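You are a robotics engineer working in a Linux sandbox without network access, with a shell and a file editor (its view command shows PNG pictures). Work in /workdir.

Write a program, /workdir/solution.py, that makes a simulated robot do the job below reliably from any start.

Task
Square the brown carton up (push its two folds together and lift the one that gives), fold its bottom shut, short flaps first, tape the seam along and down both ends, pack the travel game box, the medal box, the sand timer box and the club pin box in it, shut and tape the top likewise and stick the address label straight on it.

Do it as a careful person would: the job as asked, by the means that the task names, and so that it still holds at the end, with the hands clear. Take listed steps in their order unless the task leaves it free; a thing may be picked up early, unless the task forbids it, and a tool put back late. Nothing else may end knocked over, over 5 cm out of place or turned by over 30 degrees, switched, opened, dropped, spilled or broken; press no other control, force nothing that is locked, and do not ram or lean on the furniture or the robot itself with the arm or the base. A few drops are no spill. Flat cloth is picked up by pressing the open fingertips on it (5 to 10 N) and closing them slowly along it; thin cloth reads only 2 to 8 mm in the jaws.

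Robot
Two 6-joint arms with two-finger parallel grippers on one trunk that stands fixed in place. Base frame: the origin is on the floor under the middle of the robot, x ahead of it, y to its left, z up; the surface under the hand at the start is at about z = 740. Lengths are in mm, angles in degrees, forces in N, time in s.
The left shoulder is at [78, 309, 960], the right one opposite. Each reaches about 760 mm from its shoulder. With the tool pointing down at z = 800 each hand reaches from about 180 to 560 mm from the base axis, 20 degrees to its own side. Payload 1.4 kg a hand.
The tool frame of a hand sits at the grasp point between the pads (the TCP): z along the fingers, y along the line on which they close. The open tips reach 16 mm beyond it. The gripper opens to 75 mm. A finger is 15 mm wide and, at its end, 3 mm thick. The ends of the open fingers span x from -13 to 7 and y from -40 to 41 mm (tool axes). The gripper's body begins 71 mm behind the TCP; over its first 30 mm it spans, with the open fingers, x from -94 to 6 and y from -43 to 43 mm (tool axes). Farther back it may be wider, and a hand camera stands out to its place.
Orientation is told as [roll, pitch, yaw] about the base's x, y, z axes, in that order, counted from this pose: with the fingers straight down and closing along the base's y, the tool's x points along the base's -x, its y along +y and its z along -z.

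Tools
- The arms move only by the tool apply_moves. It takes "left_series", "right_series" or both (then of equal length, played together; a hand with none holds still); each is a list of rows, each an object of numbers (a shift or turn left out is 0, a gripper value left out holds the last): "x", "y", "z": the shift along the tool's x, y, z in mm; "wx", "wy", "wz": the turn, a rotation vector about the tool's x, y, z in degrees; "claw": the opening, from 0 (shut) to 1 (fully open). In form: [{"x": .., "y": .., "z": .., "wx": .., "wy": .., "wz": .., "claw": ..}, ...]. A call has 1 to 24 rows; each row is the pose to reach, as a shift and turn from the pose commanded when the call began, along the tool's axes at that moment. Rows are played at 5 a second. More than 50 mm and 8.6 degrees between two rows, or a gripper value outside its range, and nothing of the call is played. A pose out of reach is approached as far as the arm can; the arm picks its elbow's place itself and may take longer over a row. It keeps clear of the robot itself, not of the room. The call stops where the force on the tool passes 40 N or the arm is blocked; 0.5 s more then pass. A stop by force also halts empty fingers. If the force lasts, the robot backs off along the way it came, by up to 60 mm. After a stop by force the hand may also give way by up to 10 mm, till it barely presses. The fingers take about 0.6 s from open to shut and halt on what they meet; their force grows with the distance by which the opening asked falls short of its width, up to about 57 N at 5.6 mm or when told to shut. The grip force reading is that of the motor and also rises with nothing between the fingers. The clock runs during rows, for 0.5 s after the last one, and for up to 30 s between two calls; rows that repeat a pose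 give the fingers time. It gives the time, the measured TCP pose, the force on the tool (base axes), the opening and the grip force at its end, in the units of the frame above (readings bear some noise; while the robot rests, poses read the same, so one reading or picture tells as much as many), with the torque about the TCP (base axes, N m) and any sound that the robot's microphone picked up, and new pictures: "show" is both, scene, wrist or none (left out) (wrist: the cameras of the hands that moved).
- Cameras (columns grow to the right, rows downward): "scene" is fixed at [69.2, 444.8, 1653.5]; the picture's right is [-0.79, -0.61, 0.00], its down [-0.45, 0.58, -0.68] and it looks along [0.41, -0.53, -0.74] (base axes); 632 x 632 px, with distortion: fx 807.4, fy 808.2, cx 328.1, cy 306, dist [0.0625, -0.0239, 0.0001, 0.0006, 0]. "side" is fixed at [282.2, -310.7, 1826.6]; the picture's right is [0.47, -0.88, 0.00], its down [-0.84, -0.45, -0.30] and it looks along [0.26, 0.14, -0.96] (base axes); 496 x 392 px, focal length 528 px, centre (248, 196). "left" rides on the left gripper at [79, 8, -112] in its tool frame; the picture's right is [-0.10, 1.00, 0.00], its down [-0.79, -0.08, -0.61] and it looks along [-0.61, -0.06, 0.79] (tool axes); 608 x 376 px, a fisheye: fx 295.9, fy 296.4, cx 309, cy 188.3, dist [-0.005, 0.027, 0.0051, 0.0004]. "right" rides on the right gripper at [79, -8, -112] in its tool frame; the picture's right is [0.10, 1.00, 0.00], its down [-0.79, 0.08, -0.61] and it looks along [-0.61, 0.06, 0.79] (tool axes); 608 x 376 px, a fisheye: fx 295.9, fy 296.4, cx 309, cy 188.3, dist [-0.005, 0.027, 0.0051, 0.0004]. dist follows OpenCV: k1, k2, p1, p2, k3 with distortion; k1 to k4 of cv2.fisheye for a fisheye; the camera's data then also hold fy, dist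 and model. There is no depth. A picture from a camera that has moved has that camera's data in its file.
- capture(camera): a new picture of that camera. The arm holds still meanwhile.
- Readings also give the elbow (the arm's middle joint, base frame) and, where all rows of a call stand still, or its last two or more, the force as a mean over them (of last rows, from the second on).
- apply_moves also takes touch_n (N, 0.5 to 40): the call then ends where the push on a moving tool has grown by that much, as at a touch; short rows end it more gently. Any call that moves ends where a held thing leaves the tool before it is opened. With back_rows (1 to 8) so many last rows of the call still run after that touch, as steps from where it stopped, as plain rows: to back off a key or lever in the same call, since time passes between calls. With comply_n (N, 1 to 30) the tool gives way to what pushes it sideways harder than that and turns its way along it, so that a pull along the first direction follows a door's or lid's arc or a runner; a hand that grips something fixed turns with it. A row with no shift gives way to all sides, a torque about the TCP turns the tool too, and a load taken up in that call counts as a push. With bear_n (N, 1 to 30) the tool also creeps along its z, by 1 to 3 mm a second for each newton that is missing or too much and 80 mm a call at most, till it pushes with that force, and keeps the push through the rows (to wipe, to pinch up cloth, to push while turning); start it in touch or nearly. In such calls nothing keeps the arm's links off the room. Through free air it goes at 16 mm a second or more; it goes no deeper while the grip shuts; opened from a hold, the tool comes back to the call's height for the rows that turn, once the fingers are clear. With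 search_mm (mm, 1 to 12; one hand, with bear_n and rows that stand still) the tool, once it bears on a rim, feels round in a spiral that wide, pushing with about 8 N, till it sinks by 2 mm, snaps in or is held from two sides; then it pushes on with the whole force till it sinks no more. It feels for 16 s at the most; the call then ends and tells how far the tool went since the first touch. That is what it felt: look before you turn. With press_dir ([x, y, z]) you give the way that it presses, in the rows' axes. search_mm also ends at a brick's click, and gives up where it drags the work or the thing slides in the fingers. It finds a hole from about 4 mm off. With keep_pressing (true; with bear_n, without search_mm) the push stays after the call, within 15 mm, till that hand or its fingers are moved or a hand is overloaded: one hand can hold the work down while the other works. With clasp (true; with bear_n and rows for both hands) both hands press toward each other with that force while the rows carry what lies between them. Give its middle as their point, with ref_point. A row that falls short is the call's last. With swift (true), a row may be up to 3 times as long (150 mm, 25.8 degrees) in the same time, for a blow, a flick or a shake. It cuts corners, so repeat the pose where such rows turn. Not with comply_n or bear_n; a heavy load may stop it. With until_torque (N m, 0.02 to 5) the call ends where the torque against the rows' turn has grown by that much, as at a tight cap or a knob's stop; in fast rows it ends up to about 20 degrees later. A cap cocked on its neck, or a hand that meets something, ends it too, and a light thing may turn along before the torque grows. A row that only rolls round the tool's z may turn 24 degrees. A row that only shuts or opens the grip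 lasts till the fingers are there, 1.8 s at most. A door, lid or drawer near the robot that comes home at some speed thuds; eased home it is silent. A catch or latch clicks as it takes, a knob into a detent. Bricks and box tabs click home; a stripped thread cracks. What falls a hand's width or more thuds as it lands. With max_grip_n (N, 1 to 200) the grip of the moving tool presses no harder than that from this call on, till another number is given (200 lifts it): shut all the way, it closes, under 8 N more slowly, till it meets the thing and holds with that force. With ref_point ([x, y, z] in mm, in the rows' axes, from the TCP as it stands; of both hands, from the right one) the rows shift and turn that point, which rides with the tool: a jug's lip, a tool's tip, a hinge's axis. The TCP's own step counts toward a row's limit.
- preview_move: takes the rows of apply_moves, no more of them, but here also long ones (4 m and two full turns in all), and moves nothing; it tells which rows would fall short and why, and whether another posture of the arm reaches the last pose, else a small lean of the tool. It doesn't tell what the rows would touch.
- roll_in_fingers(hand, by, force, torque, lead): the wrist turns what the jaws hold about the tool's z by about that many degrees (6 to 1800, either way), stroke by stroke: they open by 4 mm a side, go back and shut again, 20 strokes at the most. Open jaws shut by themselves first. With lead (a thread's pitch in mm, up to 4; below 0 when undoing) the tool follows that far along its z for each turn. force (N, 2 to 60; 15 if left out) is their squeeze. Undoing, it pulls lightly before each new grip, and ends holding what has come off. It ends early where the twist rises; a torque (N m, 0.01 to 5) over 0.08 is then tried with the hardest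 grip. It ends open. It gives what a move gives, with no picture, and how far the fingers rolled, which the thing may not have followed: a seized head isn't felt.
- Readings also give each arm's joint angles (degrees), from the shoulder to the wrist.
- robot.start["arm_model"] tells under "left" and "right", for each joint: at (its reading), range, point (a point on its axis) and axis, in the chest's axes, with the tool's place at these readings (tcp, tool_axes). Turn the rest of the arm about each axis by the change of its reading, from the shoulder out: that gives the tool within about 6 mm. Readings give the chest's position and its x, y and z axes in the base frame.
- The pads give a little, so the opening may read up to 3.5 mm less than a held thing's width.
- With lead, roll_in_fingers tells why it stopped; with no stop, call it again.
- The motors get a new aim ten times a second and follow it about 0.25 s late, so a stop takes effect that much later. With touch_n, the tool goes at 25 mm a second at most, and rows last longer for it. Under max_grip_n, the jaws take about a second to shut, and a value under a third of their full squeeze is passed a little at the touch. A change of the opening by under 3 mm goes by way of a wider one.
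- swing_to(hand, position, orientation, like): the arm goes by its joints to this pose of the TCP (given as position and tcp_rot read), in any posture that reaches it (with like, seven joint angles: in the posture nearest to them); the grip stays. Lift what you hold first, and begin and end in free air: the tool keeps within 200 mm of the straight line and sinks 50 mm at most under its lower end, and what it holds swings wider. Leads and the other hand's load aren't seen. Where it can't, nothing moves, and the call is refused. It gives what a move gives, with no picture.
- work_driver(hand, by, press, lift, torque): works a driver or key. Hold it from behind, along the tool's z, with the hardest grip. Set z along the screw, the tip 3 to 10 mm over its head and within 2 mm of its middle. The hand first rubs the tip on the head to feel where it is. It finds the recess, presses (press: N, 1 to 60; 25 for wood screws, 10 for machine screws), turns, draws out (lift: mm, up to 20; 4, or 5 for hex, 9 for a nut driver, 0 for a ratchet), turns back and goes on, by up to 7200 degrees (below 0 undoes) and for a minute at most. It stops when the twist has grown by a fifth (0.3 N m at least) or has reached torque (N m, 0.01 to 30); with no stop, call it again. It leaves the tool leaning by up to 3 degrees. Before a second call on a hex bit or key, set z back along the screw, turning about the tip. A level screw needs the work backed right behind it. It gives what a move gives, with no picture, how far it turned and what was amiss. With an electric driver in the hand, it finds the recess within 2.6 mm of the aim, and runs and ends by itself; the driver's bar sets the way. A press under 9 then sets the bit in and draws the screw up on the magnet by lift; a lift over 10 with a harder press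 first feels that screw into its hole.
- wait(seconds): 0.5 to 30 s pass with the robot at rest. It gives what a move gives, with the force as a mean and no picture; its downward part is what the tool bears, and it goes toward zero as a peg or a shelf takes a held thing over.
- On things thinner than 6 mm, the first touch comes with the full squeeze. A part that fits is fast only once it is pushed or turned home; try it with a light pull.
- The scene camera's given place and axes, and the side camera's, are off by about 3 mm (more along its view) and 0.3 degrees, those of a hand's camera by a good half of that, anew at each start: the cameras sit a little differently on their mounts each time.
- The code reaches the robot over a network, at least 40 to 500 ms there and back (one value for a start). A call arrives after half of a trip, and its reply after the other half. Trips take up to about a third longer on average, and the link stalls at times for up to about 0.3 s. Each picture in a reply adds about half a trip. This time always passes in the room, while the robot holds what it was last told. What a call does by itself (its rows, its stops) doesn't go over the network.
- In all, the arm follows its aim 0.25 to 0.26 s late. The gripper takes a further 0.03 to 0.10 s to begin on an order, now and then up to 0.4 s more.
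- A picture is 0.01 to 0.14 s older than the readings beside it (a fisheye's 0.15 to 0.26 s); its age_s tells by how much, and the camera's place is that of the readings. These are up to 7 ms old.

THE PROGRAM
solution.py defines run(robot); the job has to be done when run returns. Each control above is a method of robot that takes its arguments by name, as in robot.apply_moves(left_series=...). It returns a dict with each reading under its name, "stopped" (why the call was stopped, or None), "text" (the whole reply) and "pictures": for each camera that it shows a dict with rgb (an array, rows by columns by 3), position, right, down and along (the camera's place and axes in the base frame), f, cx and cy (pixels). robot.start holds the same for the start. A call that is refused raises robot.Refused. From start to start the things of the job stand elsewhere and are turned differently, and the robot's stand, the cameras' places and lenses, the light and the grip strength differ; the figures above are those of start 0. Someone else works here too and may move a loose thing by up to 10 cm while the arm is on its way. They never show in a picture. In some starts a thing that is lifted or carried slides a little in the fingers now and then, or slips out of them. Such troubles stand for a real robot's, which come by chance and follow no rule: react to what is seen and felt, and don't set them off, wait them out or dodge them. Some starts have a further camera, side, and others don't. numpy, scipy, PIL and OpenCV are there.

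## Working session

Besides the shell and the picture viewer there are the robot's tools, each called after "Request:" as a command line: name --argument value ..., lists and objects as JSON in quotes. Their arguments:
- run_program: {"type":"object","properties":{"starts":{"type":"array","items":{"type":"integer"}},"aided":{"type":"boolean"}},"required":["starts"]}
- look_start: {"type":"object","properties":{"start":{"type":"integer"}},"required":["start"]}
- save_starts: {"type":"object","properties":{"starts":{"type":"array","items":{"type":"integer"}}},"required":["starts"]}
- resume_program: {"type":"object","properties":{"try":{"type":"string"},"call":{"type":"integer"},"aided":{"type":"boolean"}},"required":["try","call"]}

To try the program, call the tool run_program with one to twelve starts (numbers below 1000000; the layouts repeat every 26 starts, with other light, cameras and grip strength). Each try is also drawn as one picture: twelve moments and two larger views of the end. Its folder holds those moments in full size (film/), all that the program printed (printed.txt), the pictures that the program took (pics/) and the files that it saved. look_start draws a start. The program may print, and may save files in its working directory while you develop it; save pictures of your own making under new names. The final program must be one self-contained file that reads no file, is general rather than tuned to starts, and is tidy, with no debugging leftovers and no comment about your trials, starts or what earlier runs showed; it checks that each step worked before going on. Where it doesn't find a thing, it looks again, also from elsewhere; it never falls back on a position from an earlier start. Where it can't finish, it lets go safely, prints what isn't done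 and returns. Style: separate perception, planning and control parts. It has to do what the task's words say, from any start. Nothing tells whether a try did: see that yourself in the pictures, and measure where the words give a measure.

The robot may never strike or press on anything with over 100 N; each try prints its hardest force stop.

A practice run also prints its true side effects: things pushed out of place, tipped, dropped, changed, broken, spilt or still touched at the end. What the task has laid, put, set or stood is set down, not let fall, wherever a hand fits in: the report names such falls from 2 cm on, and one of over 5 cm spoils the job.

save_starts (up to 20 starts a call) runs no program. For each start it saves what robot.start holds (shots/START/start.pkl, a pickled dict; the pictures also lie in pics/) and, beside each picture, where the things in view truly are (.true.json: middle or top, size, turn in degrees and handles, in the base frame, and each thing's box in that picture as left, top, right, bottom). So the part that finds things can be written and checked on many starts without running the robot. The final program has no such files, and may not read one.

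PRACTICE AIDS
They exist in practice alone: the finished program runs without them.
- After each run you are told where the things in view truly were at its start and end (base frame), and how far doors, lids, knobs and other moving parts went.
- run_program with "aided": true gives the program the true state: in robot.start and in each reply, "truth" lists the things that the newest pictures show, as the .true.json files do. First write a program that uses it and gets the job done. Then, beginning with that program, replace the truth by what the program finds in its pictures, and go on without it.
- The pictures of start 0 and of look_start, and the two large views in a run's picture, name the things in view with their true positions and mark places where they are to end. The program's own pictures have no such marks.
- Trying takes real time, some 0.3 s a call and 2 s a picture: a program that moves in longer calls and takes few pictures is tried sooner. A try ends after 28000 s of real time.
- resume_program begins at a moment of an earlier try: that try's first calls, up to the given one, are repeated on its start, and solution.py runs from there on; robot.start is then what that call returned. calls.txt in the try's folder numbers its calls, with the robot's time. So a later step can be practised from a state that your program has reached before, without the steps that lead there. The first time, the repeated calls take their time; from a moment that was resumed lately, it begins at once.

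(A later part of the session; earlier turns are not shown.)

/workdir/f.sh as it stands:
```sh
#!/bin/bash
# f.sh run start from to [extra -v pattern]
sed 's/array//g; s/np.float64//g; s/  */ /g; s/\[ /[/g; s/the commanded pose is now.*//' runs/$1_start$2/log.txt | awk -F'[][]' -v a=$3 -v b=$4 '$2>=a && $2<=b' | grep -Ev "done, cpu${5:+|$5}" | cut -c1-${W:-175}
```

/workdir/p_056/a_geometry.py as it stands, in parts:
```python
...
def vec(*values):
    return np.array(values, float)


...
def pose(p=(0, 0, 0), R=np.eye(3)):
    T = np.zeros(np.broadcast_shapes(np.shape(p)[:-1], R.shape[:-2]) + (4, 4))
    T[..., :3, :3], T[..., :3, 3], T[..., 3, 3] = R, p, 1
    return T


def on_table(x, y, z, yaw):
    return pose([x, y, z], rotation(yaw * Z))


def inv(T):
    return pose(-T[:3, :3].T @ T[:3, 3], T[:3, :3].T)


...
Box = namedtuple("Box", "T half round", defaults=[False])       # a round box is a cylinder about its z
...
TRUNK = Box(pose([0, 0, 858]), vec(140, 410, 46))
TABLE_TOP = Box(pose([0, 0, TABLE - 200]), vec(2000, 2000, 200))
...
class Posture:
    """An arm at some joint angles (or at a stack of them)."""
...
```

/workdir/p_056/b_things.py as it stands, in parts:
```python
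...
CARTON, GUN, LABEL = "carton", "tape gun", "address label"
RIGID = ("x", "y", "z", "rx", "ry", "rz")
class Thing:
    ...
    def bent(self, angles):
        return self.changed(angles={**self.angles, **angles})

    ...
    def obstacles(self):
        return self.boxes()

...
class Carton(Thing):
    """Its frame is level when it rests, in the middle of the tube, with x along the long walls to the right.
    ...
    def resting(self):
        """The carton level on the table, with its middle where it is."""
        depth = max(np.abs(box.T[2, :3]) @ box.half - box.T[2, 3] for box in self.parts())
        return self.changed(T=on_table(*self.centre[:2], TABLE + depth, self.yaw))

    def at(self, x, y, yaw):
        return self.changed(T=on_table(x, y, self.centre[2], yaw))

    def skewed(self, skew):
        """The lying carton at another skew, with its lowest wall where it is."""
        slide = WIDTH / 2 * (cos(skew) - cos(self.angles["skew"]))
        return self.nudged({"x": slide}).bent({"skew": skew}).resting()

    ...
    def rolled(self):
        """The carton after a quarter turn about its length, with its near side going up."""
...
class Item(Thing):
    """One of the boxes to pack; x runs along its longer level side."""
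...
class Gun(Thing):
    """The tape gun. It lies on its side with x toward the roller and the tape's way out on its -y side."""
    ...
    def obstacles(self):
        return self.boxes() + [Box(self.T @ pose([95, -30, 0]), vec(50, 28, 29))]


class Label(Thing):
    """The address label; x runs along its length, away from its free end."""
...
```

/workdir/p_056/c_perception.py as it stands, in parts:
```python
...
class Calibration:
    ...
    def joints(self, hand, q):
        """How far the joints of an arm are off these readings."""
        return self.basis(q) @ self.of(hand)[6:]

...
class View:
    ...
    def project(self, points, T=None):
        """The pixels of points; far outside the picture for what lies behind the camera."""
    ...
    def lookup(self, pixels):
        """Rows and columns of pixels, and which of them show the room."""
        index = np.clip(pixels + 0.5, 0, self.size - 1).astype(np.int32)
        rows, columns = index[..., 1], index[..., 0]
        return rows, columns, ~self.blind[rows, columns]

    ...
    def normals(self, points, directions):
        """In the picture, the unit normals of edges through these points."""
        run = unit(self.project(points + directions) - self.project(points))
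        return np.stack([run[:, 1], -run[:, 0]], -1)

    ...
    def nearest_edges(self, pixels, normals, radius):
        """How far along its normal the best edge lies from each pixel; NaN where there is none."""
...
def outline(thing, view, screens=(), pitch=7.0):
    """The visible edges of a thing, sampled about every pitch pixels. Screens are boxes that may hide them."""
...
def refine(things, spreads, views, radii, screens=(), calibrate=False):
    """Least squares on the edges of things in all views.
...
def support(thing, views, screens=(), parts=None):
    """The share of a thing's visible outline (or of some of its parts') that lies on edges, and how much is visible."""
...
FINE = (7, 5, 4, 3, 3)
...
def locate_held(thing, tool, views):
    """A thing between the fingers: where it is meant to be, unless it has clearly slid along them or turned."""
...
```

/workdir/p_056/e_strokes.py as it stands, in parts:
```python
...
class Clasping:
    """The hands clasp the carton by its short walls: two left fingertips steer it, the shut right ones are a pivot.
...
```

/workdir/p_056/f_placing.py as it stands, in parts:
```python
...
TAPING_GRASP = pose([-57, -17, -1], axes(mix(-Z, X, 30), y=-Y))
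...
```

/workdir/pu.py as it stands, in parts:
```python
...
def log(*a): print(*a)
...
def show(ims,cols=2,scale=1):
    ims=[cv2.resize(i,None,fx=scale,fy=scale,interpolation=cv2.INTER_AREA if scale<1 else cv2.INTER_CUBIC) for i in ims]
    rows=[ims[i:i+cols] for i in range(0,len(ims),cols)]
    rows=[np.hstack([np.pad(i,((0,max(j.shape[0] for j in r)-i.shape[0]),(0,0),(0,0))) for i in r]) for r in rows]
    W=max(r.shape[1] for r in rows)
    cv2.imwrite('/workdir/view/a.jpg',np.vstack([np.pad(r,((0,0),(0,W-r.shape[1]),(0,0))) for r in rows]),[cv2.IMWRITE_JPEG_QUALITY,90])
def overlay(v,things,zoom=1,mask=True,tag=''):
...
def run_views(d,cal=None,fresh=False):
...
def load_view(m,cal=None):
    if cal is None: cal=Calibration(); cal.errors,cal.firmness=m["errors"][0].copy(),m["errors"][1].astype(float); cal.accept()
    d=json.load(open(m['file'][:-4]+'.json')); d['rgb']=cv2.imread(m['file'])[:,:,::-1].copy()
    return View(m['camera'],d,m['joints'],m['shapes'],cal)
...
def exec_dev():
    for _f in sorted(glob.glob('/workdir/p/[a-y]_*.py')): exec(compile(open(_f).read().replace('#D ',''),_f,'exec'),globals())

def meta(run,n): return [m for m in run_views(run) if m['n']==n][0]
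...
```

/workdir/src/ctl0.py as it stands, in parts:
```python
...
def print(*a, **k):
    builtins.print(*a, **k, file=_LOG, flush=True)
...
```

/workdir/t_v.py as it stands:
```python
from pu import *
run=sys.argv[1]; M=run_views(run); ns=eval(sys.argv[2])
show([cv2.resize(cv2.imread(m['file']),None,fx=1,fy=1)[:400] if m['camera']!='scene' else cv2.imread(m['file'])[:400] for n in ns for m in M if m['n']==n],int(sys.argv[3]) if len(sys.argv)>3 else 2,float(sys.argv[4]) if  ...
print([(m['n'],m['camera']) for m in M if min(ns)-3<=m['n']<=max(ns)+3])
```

```bash
cd /workdir; W=150 ./f.sh 056 62 26 96 'locate|truth|miss|held|width'; grep -n "def layout" -A14 t_plan.py; python3 t_v.py 056_start62 '[122,124]' 3 .8
```

```text
[26] carton (([491.4, -334.6, 746.1]), -74.6)
[26] tape gun (([596.7, -664.7, 769. ]), 25.4)
[26] address label (([625.4, -27.6, 814.9]), 18.3)
[26] travel game box (([530.1, -20.9, 757. ]), 99.5)
[26] medal box (([679.3, -158.3, 753. ]), 23.0)
[26] sand timer box (([359.4, 164.3, 757. ]), 80.4)
[26] club pin box (([408.4, 34.3, 752. ]), 142.9)
[26] edge 295.0 walls [870, 840, 840, 865, 825, 810, 810, 810, 810, 810, 810] [0.4 0.5 0.6 -0.1 0. -0. 0.9 -0.1 -0.4 -1.1 2.7 3.2] [0.5 -0. 1. -0.1 0.
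[26] == 1 square the carton up t=51
[26] place (([405., -220.]), -50) (([405., -175.]), -95) (([472.2, -314.7]), -88) (([472.2, -314.7]), -88)
[29] learnt [530.8 -22. 757. ] 99.2 1.00 []
[46] learnt [437.1 241.4 757. ] 119.5 1.00 []
[49] learnt [682.9 -153.3 753. ] 22.3 0.91 []
[64] learnt [558.1 98.8 753. ] -6.0 0.88 []
[68] learnt [409.5 36.1 752. ] 143.8 0.99 []
[84] learnt [339. 40.9 752. ] 89.8 1.00 []
[89] learnt [491.3 -332.6 746.1] -74.2 0.96 []
3:def layout(s):
4-    o=L[s]; edge=245 if s==25 else o['tb'][0]
5-    bare=np.ones((len(MAP_X),len(MAP_Y)),bool); bare[:,MAP_Y>390]=False
6-    walls=[Box(pose([edge+475+155,-230,TABLE]),vec(155,230,260))]
7-    things={'carton':Carton(*o['c']),'gun':Gun(o['g']),'label':Label(o['l']),**{n:Item(n,T) for n,T in o['its'].items()}}
8-    return things,Table(edge,bare,walls)
9-def P(T): return '(%3.0f,%4.0f,%4.0f)'%(T[0,3],T[1,3],heading(T[:3,0]))
10-def one(s):
11-    th,tb=layout(s); out=[f'{s:2d}']; t0=time.process_time()
12-    def boxes(*wo): return [TRUNK,TABLE_TOP]+tb.walls+[b for n,t in th.items() if n not in wo for b in t.obstacles()]
13-    try:
14-        fixed=boxes('carton',*Item.SIZES)
15-        W=work_place(th['carton'],th['label'],tb,fixed); out.append('W'+P(W.T))
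16-        flat=squaring_place(th['carton'],W,tb,fixed); moved=distance(flat.T,th['carton'].T)>1 or abs(flat.yaw-th['carton'].yaw)>1
17-        out.append('S'+P(th['carton'].T)+('->'+P(flat.T) if moved else ''))
[(122, 'scene'), (123, 'left'), (124, 'right')]
```

View /workdir/view/a.jpg

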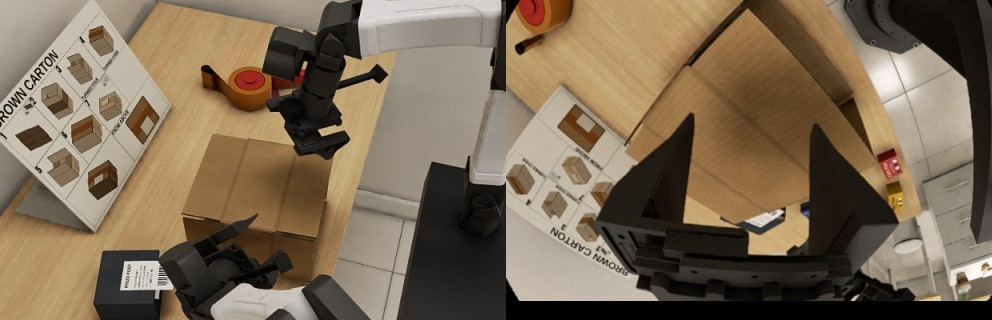

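```bash
cd /workdir; cat > t1.py <<'E'
from pu import *
th={CARTON:Carton(474.4,-241.8,-85.3).bent({'skew':91}).resting(),GUN:Gun(on_table(596.7,-664.7,769,25.4)),LABEL:Label(on_table(625.4,-27.6,815,18.3))}
for n,(x,y,z,a) in zip(Item.SIZES,[(437,241,757,119.5),(558,99,753,-6),(359,164,757,80),(339,41,752,90)]): th[n]=Item(n,on_table(x,y,z,a))
spot=Carton(0,0,0).skewed(90).rolled().at(405,-175,-95)
base=[TRUNK,TABLE_TOP]
for c in (th[CARTON],Carton(476.1,-315.5,-85.5).skewed(90),Carton(472.2,-314.7,-88).skewed(90),th[CARTON].at(449,-228,-77),th[CARTON].at(435,-228,-82)):
  print(c.centre,c.yaw)
  for drop in [None,LABEL]:
    boxes=base+[b for k,t in th.items() if k not in (CARTON,drop) for b in t.obstacles()]
    try: print('  ',drop,Clasping(c,spot,boxes).cost)
    except Trouble as e: print('  ',drop,e)
E
OMP_NUM_THREADS=1 python3 t1.py; grep -n "def rolling" -A16 p/e_strokes.py
```

```text
[ 474.4 -241.8  818.5] -85.3
   None the right hand has no room or no reach
   address label the right hand has no room or no reach
[ 470.2 -240.8  818.5] -85.5
   None 36.472206240799636
   address label 36.472206240799636
[ 469.6 -239.8  818.5] -88.0
   None 25.79132114715138
   address label 25.79132114715138
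[ 449.  -228.   818.5] -77.0
   None the right hand has no room or no reach
   address label the right hand has no room or no reach
[ 435.  -228.   818.5] -82.0
   None 42.695727067748464
   address label 42.695727067748464
220:def rolling(carton, goal):
221-    """The carton on its way to a goal: lifted, moved while it rolls with its near side going up, and set down."""
222-    places, lift = [], 20.0
223-    for share in np.linspace(0, 1, 13):
224-        T = between(carton, goal, share).T @ pose(R=rotation(-90 * share * X))
225-        lowest = min(box.T[2, 3] - np.abs(box.T[2, :3]) @ box.half for box in carton.changed(T=T).boxes())
226-        places.append(carton.changed(T=shifted(T, (TABLE + lift - lowest) * Z)))
227-    return [carton, *places, carton.changed(T=shifted(places[-1].T, -lift * Z))]
228-
229-
230-class Clasping:
231-    """The hands clasp the carton by its short walls: two left fingertips steer it, the shut right ones are a pivot.
232-
233-    Unless tape keeps the carton square, the left fingertips lie along the wall's width, which does.
234-    """
235-
236-    FORCE = 6.0
```

```bash
cd /workdir; W=190 ./f.sh 056 70 912 993 'locate|fold '; sed -n 908,930p runs/056_start70/calls.txt | cut -c1-200; grep -n "class Creasing" -A30 p/e_strokes.py
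```

```text
[914] crease 25 [-1.1 -0.1 1.3] [-0.2 0.3 0.2]
[915] crease 0 [-1.8 0.8 0.7] [-0.4 0.5 -2.5]
[916] crease -20 [0.5 -1. -0.1] [-0.2 0.2 -2.7]
[917] crease -36.0 [-0.9 1.4 -1.8] [-0.2 0.5 -2.4]
[920] TEXT ['stopped in row 2 (right hand): the held thing left the tool; 
[921] TEXT ['stopped in row 2 (right hand): the held thing left the tool; 
[922] TEXT ['stopped in row 2 (right hand): the held thing left the tool; 
[923] TEXT ['stopped in row 2 (right hand): the held thing left the tool; 
[923] TROUBLE fold_short_flaps:2648 > crease:2637 > move:2093 > play:2051 > send:2074 stopped in row 2 (right hand): the held thing left the tool; 
[924] TEXT ['stopped in row 2 (right hand): the held thing left the tool; 
[926] TROUBLE fold_short_flaps:2648 > crease:2630 > approach:2312 > place_hands:2308 > _spy_travel:2945 > travel:2122 > route:1223 the right arm finds no free way
[929] TEXT ['stopped in row 4 (right hand): the held thing left the tool; 
[939] truth [413. -231.5 792.5] -48.0 fbf90 ftf0 kbf90 ktf0 kw92 lbf90 ltf87 lw88 rtf56 rw88
[939] learnt [411.8 -227.8 794. ] -47.7 0.87 [1, 55, 0, 6]
[944] truth [413. -231.5 792.5] -48.0 ftf0 kbf90 ktf0 kw92 ltf87 lw88 rbf90 rtf56 rw88
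[944] learnt [411.4 -227.8 794. ] -47.4 0.78 [7, 57]
[959] [409.5 -228. 792.5] -49.0 ftf0 ktf0 kw92 lbf90 ltf114 lw88 rbf90 rtf56 rw88
[966] truth [409.5 -228. 792.5] -49.0 ftf0 kbf90 ktf0 kw92 lbf90 ltf87 lw88 rtf56 rw88
[966] learnt [408. -222. 794.] -47.7 0.87 [88, 54]
[969] truth [409.5 -228. 792.5] -49.0 ftf0 kbf90 ktf0 kw92 ltf87 lw88 rbf90 rtf56 rw88
[969] learnt [407.7 -225. 794. ] -47.9 0.95 []
[974] crease 25 [3.2 0.1 1.4] [0.1 0.2 0. ]
[975] crease 0 [5. -1.8 3.7] [0.4 -0.1 -1.1]
[976] crease -20 [1.1 0.3 -0.5] [0.3 0.1 -2. ]
[977] crease -36.0 [-0.5 0.9 -2.5] [0.3 0.1 -2.3]
[981] TEXT ['stopped in row 2 (right hand): the held thing left the tool; 
[982] pinch [3.3 -2.2 -4.2] [0.6 -0.6 -1.5] 14.2
[983] [407.5 -224.5 792.5] -49.0 fbf90 ftf0 kbf90 ktf0 kw92 ltf86 rbf90 rtf159 rw88
[993] truth [408. -225.5 792.5] -48.0 fbf90 ftf0 ktf0 kw92 lbf90 ltf86 lw88 rtf95 rw88
[993] learnt [407.3 -221.9 794. ] -47.6 0.94 [88, 97]
908 1525.0 s capture
909 1525.4 s capture
910 1526.9 s apply_moves
911 1527.8 s apply_moves
912 1528.8 s apply_moves
913 1529.8 s apply_moves
914 1531.2 s apply_moves
915 1532.5 s apply_moves
916 1533.9 s apply_moves
917 1535.1 s apply_moves
918 1536.3 s apply_moves
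919 1537.4 s apply_moves
920 1539.1 s apply_moves
921 1540.1 s apply_moves
922 1541.1 s apply_moves
923 1542.1 s apply_moves
924 1543.2 s apply_moves
925 1552.8 s apply_moves
926 1553.9 s apply_moves
927 1563.8 s apply_moves
928 1565.4 s apply_moves
929 1566.8 s apply_moves
930 1568.0 s apply_moves
315:class Creasing:
316-    """The fingers straddle a short wall, take its flap down and pinch it toward the wall, so that it stays folded."""
317-
318-    WIDE, NARROW, DEPTH, ABOVE = 64.0, 14.0, 36.0, 64.0
319-
320-    def __init__(self, carton, wall, boxes):
321-        self.wall = wall
322-        options = grid(range(-40, 41, 5), (-1, 1), range(-40, 41, 10))
323-        about = boxes + [box for name, box in zip(carton.panels(), carton.boxes()) if name not in (wall, (wall, UPPER))]
324-        stages = [(self.aim(carton, height, self.WIDE, 8, style=options), about) for height in (-self.DEPTH, self.ABOVE)]
325-        cost = np.abs(options[0]) / 4 + np.abs(options[2]) / 4
326-        self.hand, choice = cheapest(HANDS, lambda hand: choose(hand, stages, cost, self.WIDE))
327-        self.style = [option[choice.index] for option in options]
328-
329-    def aim(self, carton, height, opening, gap=0.0, force=0.0, style=None):
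330-        """The aim with the tips at this height over the hinge and the outer finger this gap from the wall."""
331-        lean, flip, aside = style or self.style
332-        hinge, _, inward = carton.flap_point(self.wall, 0, 0)
333-        R = turned(inward, lean) @ axes(-Z, y=np.multiply.outer(flip, inward))
334-        p = hinge + height * Z + (opening / 2 - gap) * inward + np.multiply.outer(aside, carton.T[:3, 1])
335-        return reach(p, R, force=-force * Z)
336-
337-
338-class Holding:
339-    """The left hand keeps the lid down and the carton in its place for taping."""
340-
341-    OPENING, FORCE = 60.0, 11.5
342-
343-    def __init__(self, carton, boxes):
344-        tilt, flip = grid(range(30, 66, 5), (-1, 1))
345-        R = axes(mix(-Z, carton.T[:3, 0], tilt), y=np.multiply.outer(flip, carton.T[:3, 1]))
```

```bash
cd /workdir; W=170 ./f.sh 056 70 380 543 'locate|truth \[[0-9]|travel|as meant'
```

```text
[381] hold [0.8 -0.2 0.2] [-0.1 1. -10.1]
[387] truth []
[392] pick miss [0.4 0.4 -2.1]
[393] width 21.9 22.0
[394] TROUBLE tape:2690 > check_grasp:2351 > check_held:2347 the tape gun has slipped out
[395] TEXT ['stopped in row 1 (right hand): the held thing left the tool; 
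[402] learnt [398.4 -228.6 865.5] -49.6 0.81 []
[411] hold [0.8 0.8 0.7] [-0.4 1.3 -9.9]
[417] truth []
[421] pick miss [1.4 -0.5 -3.8]
[422] width 21.9 22.0
[424] truth [] seen (([465.9, -588.7, 824.8]), ([-0.3, -1.1, -0.3, 1. ]), ([-0.3, 0.6, 1.3]))
[424] aside [-0. -0.8 -0.6] -20.0 0 ('left', 5, 22, 14)
[427] truth [] seen (([538.4, -393.1, 1007.5]), ([0.1, -0.8, -0.6, 1. ]), ([-0.4, 0.5, 0.9]))
[430] TEXT ['heard: rip']
[430] tape (-126, -55, 0, (4.9, 0)) [-0.2 1.3 0.4] [-3. 4.1 -0.7] [1. 0.5 1.4]
[431] TEXT ['heard: rip']
[431] tape (-126, -30, 0, (4.9, 1)) [-0. 1.5 -2. ] [-2.7 4.2 0.3] [1. 0.5 1.4]
[432] TEXT ['heard: rip']
[432] tape (-124, 24, 0, (0, 1)) [-1.6 0. -3.2] [0.5 0.6 -0.4] [1. 0.5 1.4]
[433] truth [] seen (([509. , -357.7, 1088.4]), ([0.2, -0.3, -0.8, 1. ]), ([-0.2, 0.1, 0.7]))
[434] TEXT ['heard: rip']
[434] tape (-95, 12.5, 0, (1, -6)) [17.3 -12.3 6.2] [-0.2 0.1 -4.8] [0.9 0.8 1.1]
[435] TEXT ['heard: rip']
[435] tape (-60, 12.5, 0, (1, -6)) [2.4 -1.5 6.7] [-0.3 0.5 -5.5] [0.9 0.8 1.1]
[436] TEXT ['heard: rip']
[436] tape (-20, 12.5, 0, (1, -6)) [-0.2 -0.3 6.2] [-0.3 0.6 -6.2] [0.9 0.8 1.1]
[437] TEXT ['heard: rip']
[437] tape (20, 12.5, 0, (1, -6)) [0.1 0.4 6.3] [-0.4 0.5 -5.7] [0.9 0.8 1.1]
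[440] TEXT ['heard: rip']
[440] tape (60, 12.5, 0, (1, -6)) [1.4 -1.9 5.7] [-0.5 0.1 -5.1] [1.7 2.1 5.3]
[441] TEXT ['heard: rip']
[441] tape (100, 12.5, 0, (1, -6)) [21.5 1. 17.3] [-0.2 -0.6 -2.4] [1.7 2.1 5.3]
[444] TEXT ['heard: snap']
[444] tape (101, 18, 0) [-16.4 -2.1 3.6] [-0.3 -0.9 1.2] [-0.4 -1.8 5.6]
[445] truth [] seen (([380.3, -186.4, 1074.6]), ([0.1, 0. , 0.1, 1. ]), ([0.1, 0.1, 0.1]))
[447] tape (104, 18, 52) [-12.9 7. 1.1] [3.1 -0.8 -3.4] [-0.4 -1.5 5.3]
[448] held: turn 12 shift -4.0,16.0 support 0.79
[448] truth [] seen (([289.2, -90.6, 1061. ]), ([0. , 0.3, -0.5, 1. ]), ([-0. , -0.3, -0.2]))
[449] tape (132, -15, 52) [-2.6 1.1 4.1] [3.9 -0.1 -2.4] [-0.4 -1.5 5.3]
[450] tape (126, -15, 52, (-4.9, 0)) [-8.1 20.5 -10.8] [5.4 -3.2 -2.5] [-0.2 -1.7 5.8]
[451] tape (126, -30, 52, (-4.9, -1)) [-9.7 17.7 0.7] [5.3 -3.1 -2.8] [-0.2 -1.7 5.8]
[452] tape (126, -45, 52, (-4.9, -1)) [-10.9 16.2 3.8] [4.4 -2.8 -1.9] [-0.2 -1.7 5.8]
[453] tape (126, -62, 52, (-4.9, -1)) [-12.3 15.1 2.9] [3.9 -2.9 -1.9] [-0.2 -1.7 5.8]
[454] tape (126.0, -62, 45, (-4.9, 0)) [-14.1 14.5 2.4] [4.3 -3.3 -2.4] [-0.4 -1.5 5.7]
[455] tape (126.0, -62, 40, (-4.9, 0)) [-15.3 14.6 -1.7] [5.1 -3.2 -3.7] [-0.4 -1.5 5.7]
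[456] tape (126.7, -62, 35, (-4.9, 0)) [-16.6 9. -3.8] [7.2 -3.2 -7. ] [-0.4 -1.5 5.7]
[457] tape (128.45, -62, 30, (-4.9, 0)) [-18.3 4.3 -6.3] [9.2 -2.8 -10.7] [-0.4 -1.5 5.7]
[458] tape (130.2, -62, 25, (-4.9, 0)) [-20.4 0.2 -9.6] [7.2 -2.3 -9.8] [-0.4 -1.5 5.7]
[459] tape (131.95, -62, 20, (-4.9, 0)) [-18.8 -2.9 -11.9] [8.2 -1.3 -11.7] [-0.7 -1.3 5.5]
[460] tape (133.7, -62, 15, (-4.9, 0)) [-23. -6.1 -18. ] [5.5 -1.8 -9.1] [-0.7 -1.3 5.5]
[461] tape (135.45, -62, 10, (-4.9, 0)) [-25. -0.1 -26.3] [4.4 -1.9 -8. ] [-0.7 -1.3 5.5]
[461] TROUBLE tape:2691 > lay_tape:2744 the tape does not cut
[467] truth [] seen (([465. , -587.1, 818.4]), ([0.5, -0.2, -0.8, 1. ]), ([-0.2, -0.2, -0.2]))
[472] put miss [4.3 -0.4 0.2]
[481] learnt [401.5 -229.7 865.5] -49.5 0.75 [88, 87, 89, 88, 90]
[486] learnt [401.4 -229.4 865.5] -48.8 0.77 []
[495] hold [1.9 0.4 1.3] [2.1 -1.7 -12.5]
[501] truth []
[504] pick miss [0. 1. -1.9]
[505] width 21.9 22.0
[507] truth [] seen (([462.3, -590.5, 821.3]), ([-0.4, 0.4, -0.2, 1. ]), ([0.1, 0.4, 0. ]))
[507] aside [0.1 -0.9 -0.5] -20.0 0 ('left', 6, 48, 14)
[510] truth [] seen (([554.2, -406.7, 1011.4]), ([-0.4, -0.4, -0.6, 1. ]), ([-0.1, 0.7, 0.7]))
[513] tape (-126, -55, 0, (4.9, 0)) [2.3 -1.7 -0.2] [-2.8 3.8 -0.6] [1.8 0.7 1.5]
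[514] TEXT ['heard: rip']
[514] tape (-126, -30, 0, (4.9, 1)) [3.1 -1.4 0.1] [-2.8 3.8 0.4] [1.8 0.7 1.5]
[515] TEXT ['heard: rip']
[515] tape (-124, 24, 0, (0, 1)) [-2.8 1.3 -5.5] [0.5 0.5 -0.6] [1.7 0.6 1.6]
[516] truth [] seen (([522.8, -373.2, 1090.6]), ([-0.4, -1.5, -0.8, 1. ]), ([-0.8, 0.2, 1.8]))
[517] TEXT ['heard: snap, rip']
[517] tape (-95, 12.5, 0, (1, -6)) [17.6 -8.2 5.2] [-0.1 0.5 -5. ] [1.7 0.6 1.6]
[518] TEXT ['heard: rip']
[518] tape (-60, 12.5, 0, (1, -6)) [3.1 -3.2 5.1] [-0.3 0.5 -5.5] [1.7 0.6 1.6]
[519] TEXT ['heard: rip']
[519] tape (-20, 12.5, 0, (1, -6)) [0.7 -2.1 5.4] [-0.4 0.4 -5.4] [1.5 1. 1.3]
[520] TEXT ['heard: rip']
[520] tape (20, 12.5, 0, (1, -6)) [0.7 0.4 5. ] [-0.4 0.4 -4.9] [1.5 1. 1.3]
[523] TEXT ['heard: rip']
[523] tape (60, 12.5, 0, (1, -6)) [-0.6 -2. 4.7] [-0.5 0.1 -5.2] [2.2 1.4 7.6]
[524] TEXT ['heard: rip']
[524] tape (100, 12.5, 0, (1, -6)) [0.6 0.6 4.7] [-0.6 0. -4.9] [2.2 1.4 7.6]
[527] tape (101, 18, 0) [-8.1 4.8 1.2] [-0.1 -0.1 0.7] [1.1 0.6 4.9]
[528] truth [] seen (([381.4, -207.7, 1077.5]), ([-0.1, 0.1, -0. , 1. ]), ([0. , 0.2, 0.1]))
[530] tape (104, 18, 52) [-6.1 3. 1.7] [3.9 -0.5 -2.8] [1.1 0.6 4.9]
[531] truth [] seen (([292.3, -104.8, 1061.4]), ([0.2, 1. , -0.2, 1. ]), ([0.4, -0. , -0.6]))
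[532] tape (132, -15, 52) [-2. -0.4 3.1] [3.3 -0.6 -2.5] [1.1 0.6 4.9]
[533] TEXT ['heard: rip']
[533] tape (126, -15, 52, (-4.9, 0)) [-5.2 17. -8.1] [5.6 -3.2 -2. ] [1.1 0.6 4.9]
[534] tape (126, -30, 52, (-4.9, -1)) [-8. 12.9 -0.9] [4.1 -3.2 -2. ] [1.1 0.6 4.9]
[535] tape (126, -45, 52, (-4.9, -1)) [-7.3 12.9 1.3] [7.3 -2.8 -3. ] [1.1 0.6 4.9]
[536] tape (126, -62, 52, (-4.9, -1)) [-8.3 12.3 2.8] [7.3 -2.9 -3. ] [1.1 0.6 4.9]
[537] tape (126.0, -62, 45, (-4.9, 0)) [-10.6 11.5 1.6] [7.9 -3.4 -4.3] [1.1 0.6 4.9]
[538] TEXT ['heard: snap']
[538] tape (126.0, -62, 40, (-4.9, 0)) [-13.3 9.5 -2. ] [7.6 -3.5 -5.7] [1.4 0.7 4.8]
[543] learnt [412.1 -243.7 865.5] -48.3 0.89 [90, 89]
[543] == 6 put the tape gun down t=938
```

```bash
cd /workdir; W=170 ./f.sh 056 75 880 1011 'locate|as meant'; sed -n 346,390p p/e_strokes.py
```

```text
[882] truth []
[885] pick miss [0.4 1.5 -0.3]
[886] width 21.8 22.0
[888] held: turn 12 shift -4.0,20.0 support 0.54
[888] truth [] seen (([505.6, -491.7, 820.1]), ([-0.4, 0.2, -0.7, 1. ]), ([0. , -0.9, 0.2]))
[888] aside [-0. -0.8 -0.6] -20.0 0 ('left', 5, 30, 14)
[891] truth [] seen (([558.8, -386.6, 932.7]), ([-0.4, -0.4, -0.1, 1. ]), ([-0.5, -0.1, 0.4]))
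[896] TEXT ['heard: rip']
[896] tape (-126, -55, 0, (4.9, 0)) [-0.8 -3.3 -0.1] [-3.1 3.5 0.2] [1.7 0.1 4. ]
[897] TEXT ['heard: snap, rip']
[897] tape (-126, -30, 0, (4.9, 1)) [-0. -3.7 0.6] [-3.7 3. 2.5] [1.7 0.1 4. ]
[898] TEXT ['heard: rip']
[898] tape (-124, 24, 0, (0, 1)) [-0.9 -0.2 -1.8] [-0.1 -0.1 1.1] [1.7 0.1 4. ]
[899] truth [] seen (([529.8, -351.5, 1014.9]), ([-0.3, -0.4, 0.1, 1. ]), ([-0.5, -0.1, 0.4]))
[900] TEXT ['heard: rip']
[900] tape (-95, 12.5, 0, (1, -6)) [18.3 -11. 4.7] [-0.4 -0.1 -4.3] [1.8 -0. 4.4]
[901] TEXT ['heard: rip']
[901] tape (-60, 12.5, 0, (1, -6)) [-0.6 3.1 4.5] [-0.1 0.8 -5.9] [1.8 -0. 4.4]
[902] TEXT ['heard: rip']
[902] tape (-20, 12.5, 0, (1, -6)) [1. -0.4 4.9] [-0.3 0.5 -5.1] [1.8 -0. 4.4]
[903] TEXT ['heard: rip, rip']
[903] tape (20, 12.5, 0, (1, -6)) [0.2 1. 4.3] [0.1 1. -6.4] [1.8 -0. 4.4]
[906] TEXT ['heard: rip']
[906] tape (60, 12.5, 0, (1, -6)) [3.3 -2.2 4. ] [0.3 0.9 -6.8] [-1.4 0.8 -3.6]
[907] TEXT ['heard: rip']
[907] tape (100, 12.5, 0, (1, -6)) [1.5 -1.3 3.9] [0.2 0.7 -6.6] [-1.4 0.8 -3.6]
[910] tape (101, 18, 0) [-10.8 4. 0.8] [0.7 0.5 -1.4] [0.4 -2.1 7.8]
[911] truth [] seen (([388.6, -190.1, 1006.1]), ([0.3, -0.2, 0. , 1. ]), ([-0.2, -0. , -0.5]))
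[913] tape (104, 18, 52) [-3.2 2.6 4.1] [3.3 0.3 -0.7] [0.2 -1.9 7.6]
[914] held: turn 12 shift -4.0,12.0 support 0.83
[914] truth [] seen (([293.8, -90.2, 988. ]), ([7. , 1. , -12.4, 1. ]), ([0.8, -13.1, 0. ]))
[915] tape (132, -15, 52) [-0.3 5.9 2.9] [4.2 1.2 -0. ] [0.5 -2.2 8.2]
[916] tape (126, -15, 52, (-4.9, 0)) [-3.4 6.1 -5.8] [6.7 -2.6 -1.1] [0.2 -1.9 8.1]
[917] tape (126, -30, 52, (-4.9, -1)) [-2.9 6.7 2.3] [5.5 -2.5 -0.8] [0.2 -1.9 8.1]
[918] tape (126, -45, 52, (-4.9, -1)) [-3.7 5.3 2.8] [5.6 -2.6 -0.8] [0.2 -1.9 8.1]
[919] tape (126, -62, 52, (-4.9, -1)) [-3.8 6. 2.4] [6.6 -2.6 -1.4] [0.2 -1.9 8.1]
[920] tape (126.0, -62, 45, (-4.9, 0)) [-4.9 4.3 0.1] [9. -2.5 -3. ] [0.2 -1.9 8.1]
[921] TEXT ['heard: snap']
[921] tape (126.0, -62, 40, (-4.9, 0)) [-5. 2. -1.2] [10.8 -2.2 -5.4] [0.2 -1.9 8.1]
[924] travel right miss [-2. 4.7 -9.2] 2.2
[927] truth [416. -228.5 792. ] -48.0 fbf90 ftf90 ktf90 kw92 lbf90 ltf95 lw88 rtf95
[927] learnt [414.1 -223.8 794. ] -47.5 0.76 [86, 64]
[927] TROUBLE tape:2695 the tape does not hold the lid from end to end
[932] held: turn -4 shift 4.0,0.0 support 0.74
[932] truth [] seen (([502.6, -488.8, 809.3]), ([-5.3, -1.2, 0.8, 1. ]), ([-0.9, 4.6, 0.6]))
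[937] put miss [-4.9 -4.2 -3.7]
[946] truth [416. -228.5 792. ] -48.0 ftf90 kbf90 ktf90 kw92 lbf90 ltf95 lw88 rbf90 rtf95 rw88
[946] learnt [412.8 -223.7 794. ] -47.8 0.77 [88, 90, 87, 89]
[951] truth [416. -228.5 792. ] -48.0 ftf90 ktf90 kw92 ltf95 lw88 rtf95 rw88
[951] learnt [412.6 -223.5 794. ] -47.3 0.68 []
[960] hold [2.1 2.1 4.9] [3.1 -3. -14.4]
[963] truth [426.5 -244. 792. ] -47.0 ftf90 ktf90 kw92 lbf90 ltf95 lw88 rtf95 rw88
[966] truth []
[969] pick miss [1. 0.5 -1. ]
[970] width 21.8 22.0
[972] truth [] seen (([511.8, -495.2, 819.7]), ([-0.3, 0.1, -0.4, 1. ]), ([-0. , -0.2, 0.2]))
[972] aside [-0. -0.8 -0.6] -20.0 0 ('left', 5, 16, 14)
[975] truth [] seen (([573.2, -394.2, 931.1]), ([-0.4, -0.7, -0.2, 1. ]), ([-0.4, 0.7, 1.2]))
[980] TEXT ['heard: rip']
[980] tape (-126, -55, 0, (4.9, 0)) [-1.8 -1.9 1.6] [-3.2 3.5 -0.2] [2.1 2.5 4.6]
[981] TEXT ['heard: rip']
[981] tape (-126, -30, 0, (4.9, 1)) [-1.3 -2.8 -0.6] [-3.7 3.1 1.7] [2.1 2.5 4.6]
[982] TEXT ['heard: rip']
[982] tape (-124, 24, 0, (0, 1)) [-1.9 2. -4.6] [0.2 0.2 0.4] [2.1 2.5 4.6]
[983] truth [] seen (([545.3, -365.3, 1018.2]), ([0.1, -0.1, -0.5, 1. ]), ([-0.3, 0.2, 0.5]))
[984] TEXT ['heard: rip']
[984] tape (-95, 12.5, 0, (1, -6)) [21.2 -10.4 7.5] [-0.4 -0.1 -3.7] [2.1 2.5 4.6]
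[985] TEXT ['heard: rip']
[985] tape (-60, 12.5, 0, (1, -6)) [3.1 -0.6 7.7] [-0.3 0.4 -5.1] [2.1 2.5 4.6]
[986] TEXT ['heard: rip']
[986] tape (-20, 12.5, 0, (1, -6)) [1.8 -1. 7. ] [-0.3 0.4 -5.2] [2.1 2.5 4.6]
[987] TEXT ['heard: rip']
[987] tape (20, 12.5, 0, (1, -6)) [1.4 0.5 7.9] [-0.3 0.5 -5.4] [2.1 2.5 4.6]
[990] TEXT ['heard: rip']
[990] tape (60, 12.5, 0, (1, -6)) [4.6 -3.2 7.1] [-0.4 -0. -4.6] [-0.7 -1.6 0. ]
[991] TEXT ['heard: rip']
[991] tape (100, 12.5, 0, (1, -6)) [1.3 1. 7. ] [0.1 0.7 -6. ] [-0.7 -1.6 0. ]
[994] tape (101, 18, 0) [-11.7 4.3 2. ] [0.6 0.4 -0.4] [0.6 -1.5 6.5]
[995] truth [] seen (([401.1, -206.6, 1004.8]), ([0. , 0.2, -0.1, 1. ]), ([0. , -0.3, 0.4]))
[997] tape (104, 18, 52) [-6.9 2.1 3.3] [3.2 -0. -1.5] [0.7 -1.7 7.6]
[998] truth [] seen (([303. , -107.6, 988.9]), ([-0.1, -0. , -0.2, 1. ]), ([-0.1, -0. , 0.3]))
[999] tape (132, -15, 52) [-2.5 0.9 1.2] [3.5 0.3 -1.2] [0.7 -1.7 7.6]
[1000] TEXT ['heard: rip']
[1000] tape (126, -15, 52, (-4.9, 0)) [-4.4 14.8 -6.8] [6.2 -2.4 -1.1] [0.7 -1.7 7.6]
[1001] tape (126, -30, 52, (-4.9, -1)) [-5.5 12.1 3.2] [4.7 -2.2 -0.5] [0.7 -1.7 7.6]
[1002] tape (126, -45, 52, (-4.9, -1)) [-6.3 11. 2.7] [6.6 -2.3 -1.5] [0.7 -1.7 7.6]
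[1003] tape (126, -62, 52, (-4.9, -1)) [-7.9 10.4 2.8] [6.1 -2.3 -1.3] [0.7 -1.7 7.6]
[1004] TEXT ['heard: snap, rip']
[1004] tape (126.0, -62, 45, (-4.9, 0)) [-9.2 9.2 1.4] [8.4 -2.8 -3.5] [0.7 -1.7 7.6]
[1005] TEXT ['heard: snap']
[1005] tape (126.0, -62, 40, (-4.9, 0)) [-10. 7.5 -0.3] [5.9 -2.7 -2.1] [0.7 -1.7 7.6]
[1011] truth [427. -244. 792.] -47.0 ftf90 ktf90 kw92 lbf90 ltf95 lw88 rtf95 rw88
[1011] learnt [424.7 -238.8 794. ] -46.0 0.77 [78, 85]
[1011] == 15 put the tape gun down t=1770
        stages = [(self.across(carton, up, R=R), boxes + carton.folded(WALLS, 90).boxes()) for up in (0, 70)]
        self.R = R[choose("left", stages, np.abs(tilt - 47) / 2, self.OPENING).index]

    def across(self, carton, up=0.0, force=0.0, R=None):
        """A fingertip on each long flap, near the end at which the tape arrives last."""
        return touch(lid_point(carton, -75, 0, up), self.R if R is None else R, -Z, force)

    def plan_aside(self, carton, boxes, gun_arm):
        R = ORIENTATIONS[(slant(ORIENTATIONS, -Z) > 25) & (slant(ORIENTATIONS, -Z) < 81)]
        index, *spots = grid(range(len(R)), (-50, -20, 10), (56,))
        R = R[index.astype(int)]
        stages = [(self.aside(carton, up, style=(R, *spots)), boxes + carton.folded(WALLS, 90).boxes()) for up in (0, 25)]
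        q = joint_angles("left", stages[0][0].T)
        crowding, usable = np.zeros(len(q)), joint_margin(q) > MARGIN_NEEDED          # the robot keeps its arms well apart
        crowding[usable] = np.maximum(0, 70 - room_to_balls(Posture("left", q[usable]).balls(), gun_arm[::3]))
        cost = slant(R, -Z) / 10 + np.abs(spots[0] + 20) / 10 + crowding
        i = choose("left", stages, cost, other_arm=[gun_arm], needed=3).index
        #D log("   aside", R[i][:, 2], spots[0][i], round(crowding[i]), LAST[-1])
        self.style = R[i], *[spot[i] for spot in spots]

    def aside(self, carton, up=0.0, force=0.0, style=None):
        """The shut fingertips on the far flap, beside the tape's way."""
        R, along, across = style or self.style
        return touch(lid_point(carton, along, across, up), R, -Z, force)


def lid_point(carton, along, across, up=0.0):
    offset = np.multiply.outer(along, carton.T[:3, 0]) + np.multiply.outer(across, carton.T[:3, 1])
    return vec(*carton.centre[:2], carton.lid + up) + offset


def roller_aim(carton, grasp, along, up, lean, force=(0.0, 0.0)):
    """The aim that puts the roller of the held gun over the seam. Along and force are counted toward the left.

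    With no lean the gun hangs straight down; with a lean its handle is ahead of the roller.
    """
    way = -carton.T[:3, 0]
    x, y = -mix(Z, way, lean), mix(-way, Z, lean)
    R = np.column_stack([x, y, np.cross(x, y)]) @ grasp[:3, :3]
    return reach(lid_point(carton, -along, 0, up), R, apply(inv(grasp), Gun.ROLLER), force[0] * way + force[1] * Z)
```

```bash
cd /workdir; cat > t1.py <<'E'
from pu import *
exec_dev()
ims=[]
for run,n in (('056_start75',911),('056_start75',914),('056_start75',404),('056_start70',448),('056_start70',1087),('056_start75',888)):
    m=meta(run,n); v=load_view(m); q=m['joints']['right']; T=Posture('right',q+v.calibration.joints('right',q)).tool
    g=Gun(T@inv(TAPING_GRASP)); print(run,n)
    g2=locate_held(g,T,[v])
    a=overlay(v,[g],mask=False,tag=n)
    for u in v.project(outline(g2,v).points): cv2.circle(a,(int(u[0]),int(u[1])),1,(0,255,0),-1)
    ims.append(a[:330,130:480])
show(ims,3,1.4)
E
OMP_NUM_THREADS=1 python3 t1.py
```

```text
056_start75 911
056_start75 914
056_start75 404
056_start70 448
056_start70 1087
056_start75 888
```

View /workdir/view/a.jpg

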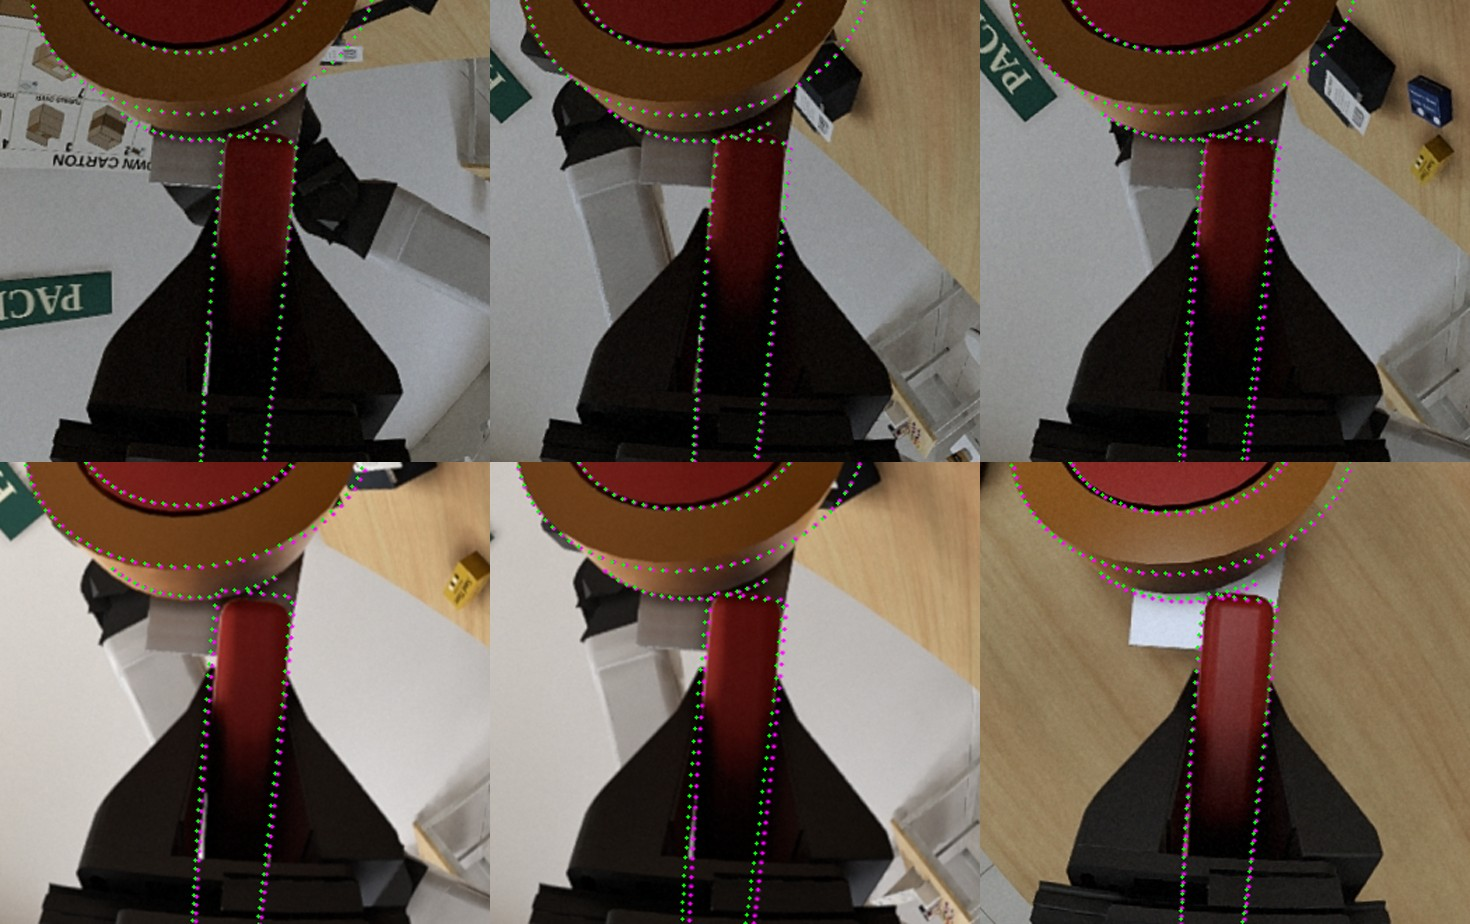

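```bash
cd /workdir; cat > t1.py <<'E'
from pu import *
import re
from scipy.optimize import minimize
D=[]
for run in ('056_start75','056_start70','056_start62','055_start27','055_start42'):
    M={m['n']:m for m in run_views(run)}
    for l in open(f'runs/{run}/log.txt'):
        r=re.match(r'\[(\d+)\]\s+truth \[\] seen',l)
        if r and int(r[1]) in M:
            m=M[int(r[1])]; v=load_view(m); q=m['joints']['right']; T=Posture('right',q+v.calibration.joints('right',q)).tool
            if 18<m['shapes']['right'][0]<26:
                g=Gun(T@inv(TAPING_GRASP)); g,=refine([g],[dict.fromkeys(RIGID,1.0)],[v],FINE); s=support(g,[v])[0]
                if s>0.6: D.append((run,m['n'],v,g,s))
print(len(D),np.round([d[4] for d in D],2))
D=D[::2]
class G(Gun):
    def parts(s):
        p=s.p; c=s.ROLL+[p[0],p[1],0]
        return [Box(pose(s.HANDLE+[0,0,0]),vec(64+p[6],11,16)),Box(pose(c),vec(55+p[2],55+p[2],24+p[3]),True),Box(pose(c+(24+p[4])*Z),vec(37+p[5],37+p[5],1),True)]
def cost(p,show=False):
    tot=[]
    for run,n,v,g,s in D:
        t=G(g.T); t.p=p; pts,dirs,own=outline(t,v); seen=v.lookup(v.project(pts))[2]
        miss=v.nearest_edges(v.project(pts[seen]),v.normals(pts[seen],dirs[seen]),8)
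        tot.append(np.mean(np.minimum(np.nan_to_num(np.abs(miss),nan=6),6)))
    return np.mean(tot)
p=np.zeros(7); best=cost(p); print(best)
for step in (2,1,1,.5,.5):
    for _ in range(2):
      for i in range(7):
        for d in (step,-step):
            while True:
                q=p.copy(); q[i]+=d; c=cost(q)
                if c<best-1e-3: p,best=q,c
                else: break
    print(step,p,best,flush=True)
ims=[]
for run,n,v,g,s in D[::5][:6]:
    t=G(g.T); t.p=p; ims.append(overlay(v,[t],mask=False,tag=n)[:230,130:480])
show(ims,3,1.4)
E
OMP_NUM_THREADS=1 timeout 500 python3 t1.py
```

```text
58 [0.8 0.9 0.9 1.  0.8 0.8 0.8 0.8 0.8 0.8 0.7 0.8 0.8 0.9 0.9 0.9 0.7 0.9 0.8 0.9 0.8 1.  0.9 0.8 0.8 0.9 0.8 1.  0.8 0.7 0.8 0.8 1.  0.7 0.6 0.9 0.9 0.9 1.  0.8 0.9 0.8 0.9 0.9
 1.  1.  0.8 0.7 0.8 0.8 0.8 0.8 0.8 0.9 0.8 0.8 0.8 0.8]
1.7007252670521658
2 [ 0.  0.  0.  0.  0.  0. -2.] 1.607734055687352
1 [ 0.  0.  0.  1.  0.  0. -2.] 1.5923061490540513
1 [ 0.  0.  0.  1.  0.  0. -2.] 1.5923061490540513
0.5 [ 0.   0.5 -0.5  0.5 -0.5  0.  -1.5] 1.4307019725141685
0.5 [ 0.   0.5 -0.5  0.5 -0.5  0.  -1.5] 1.4307019725141685
```

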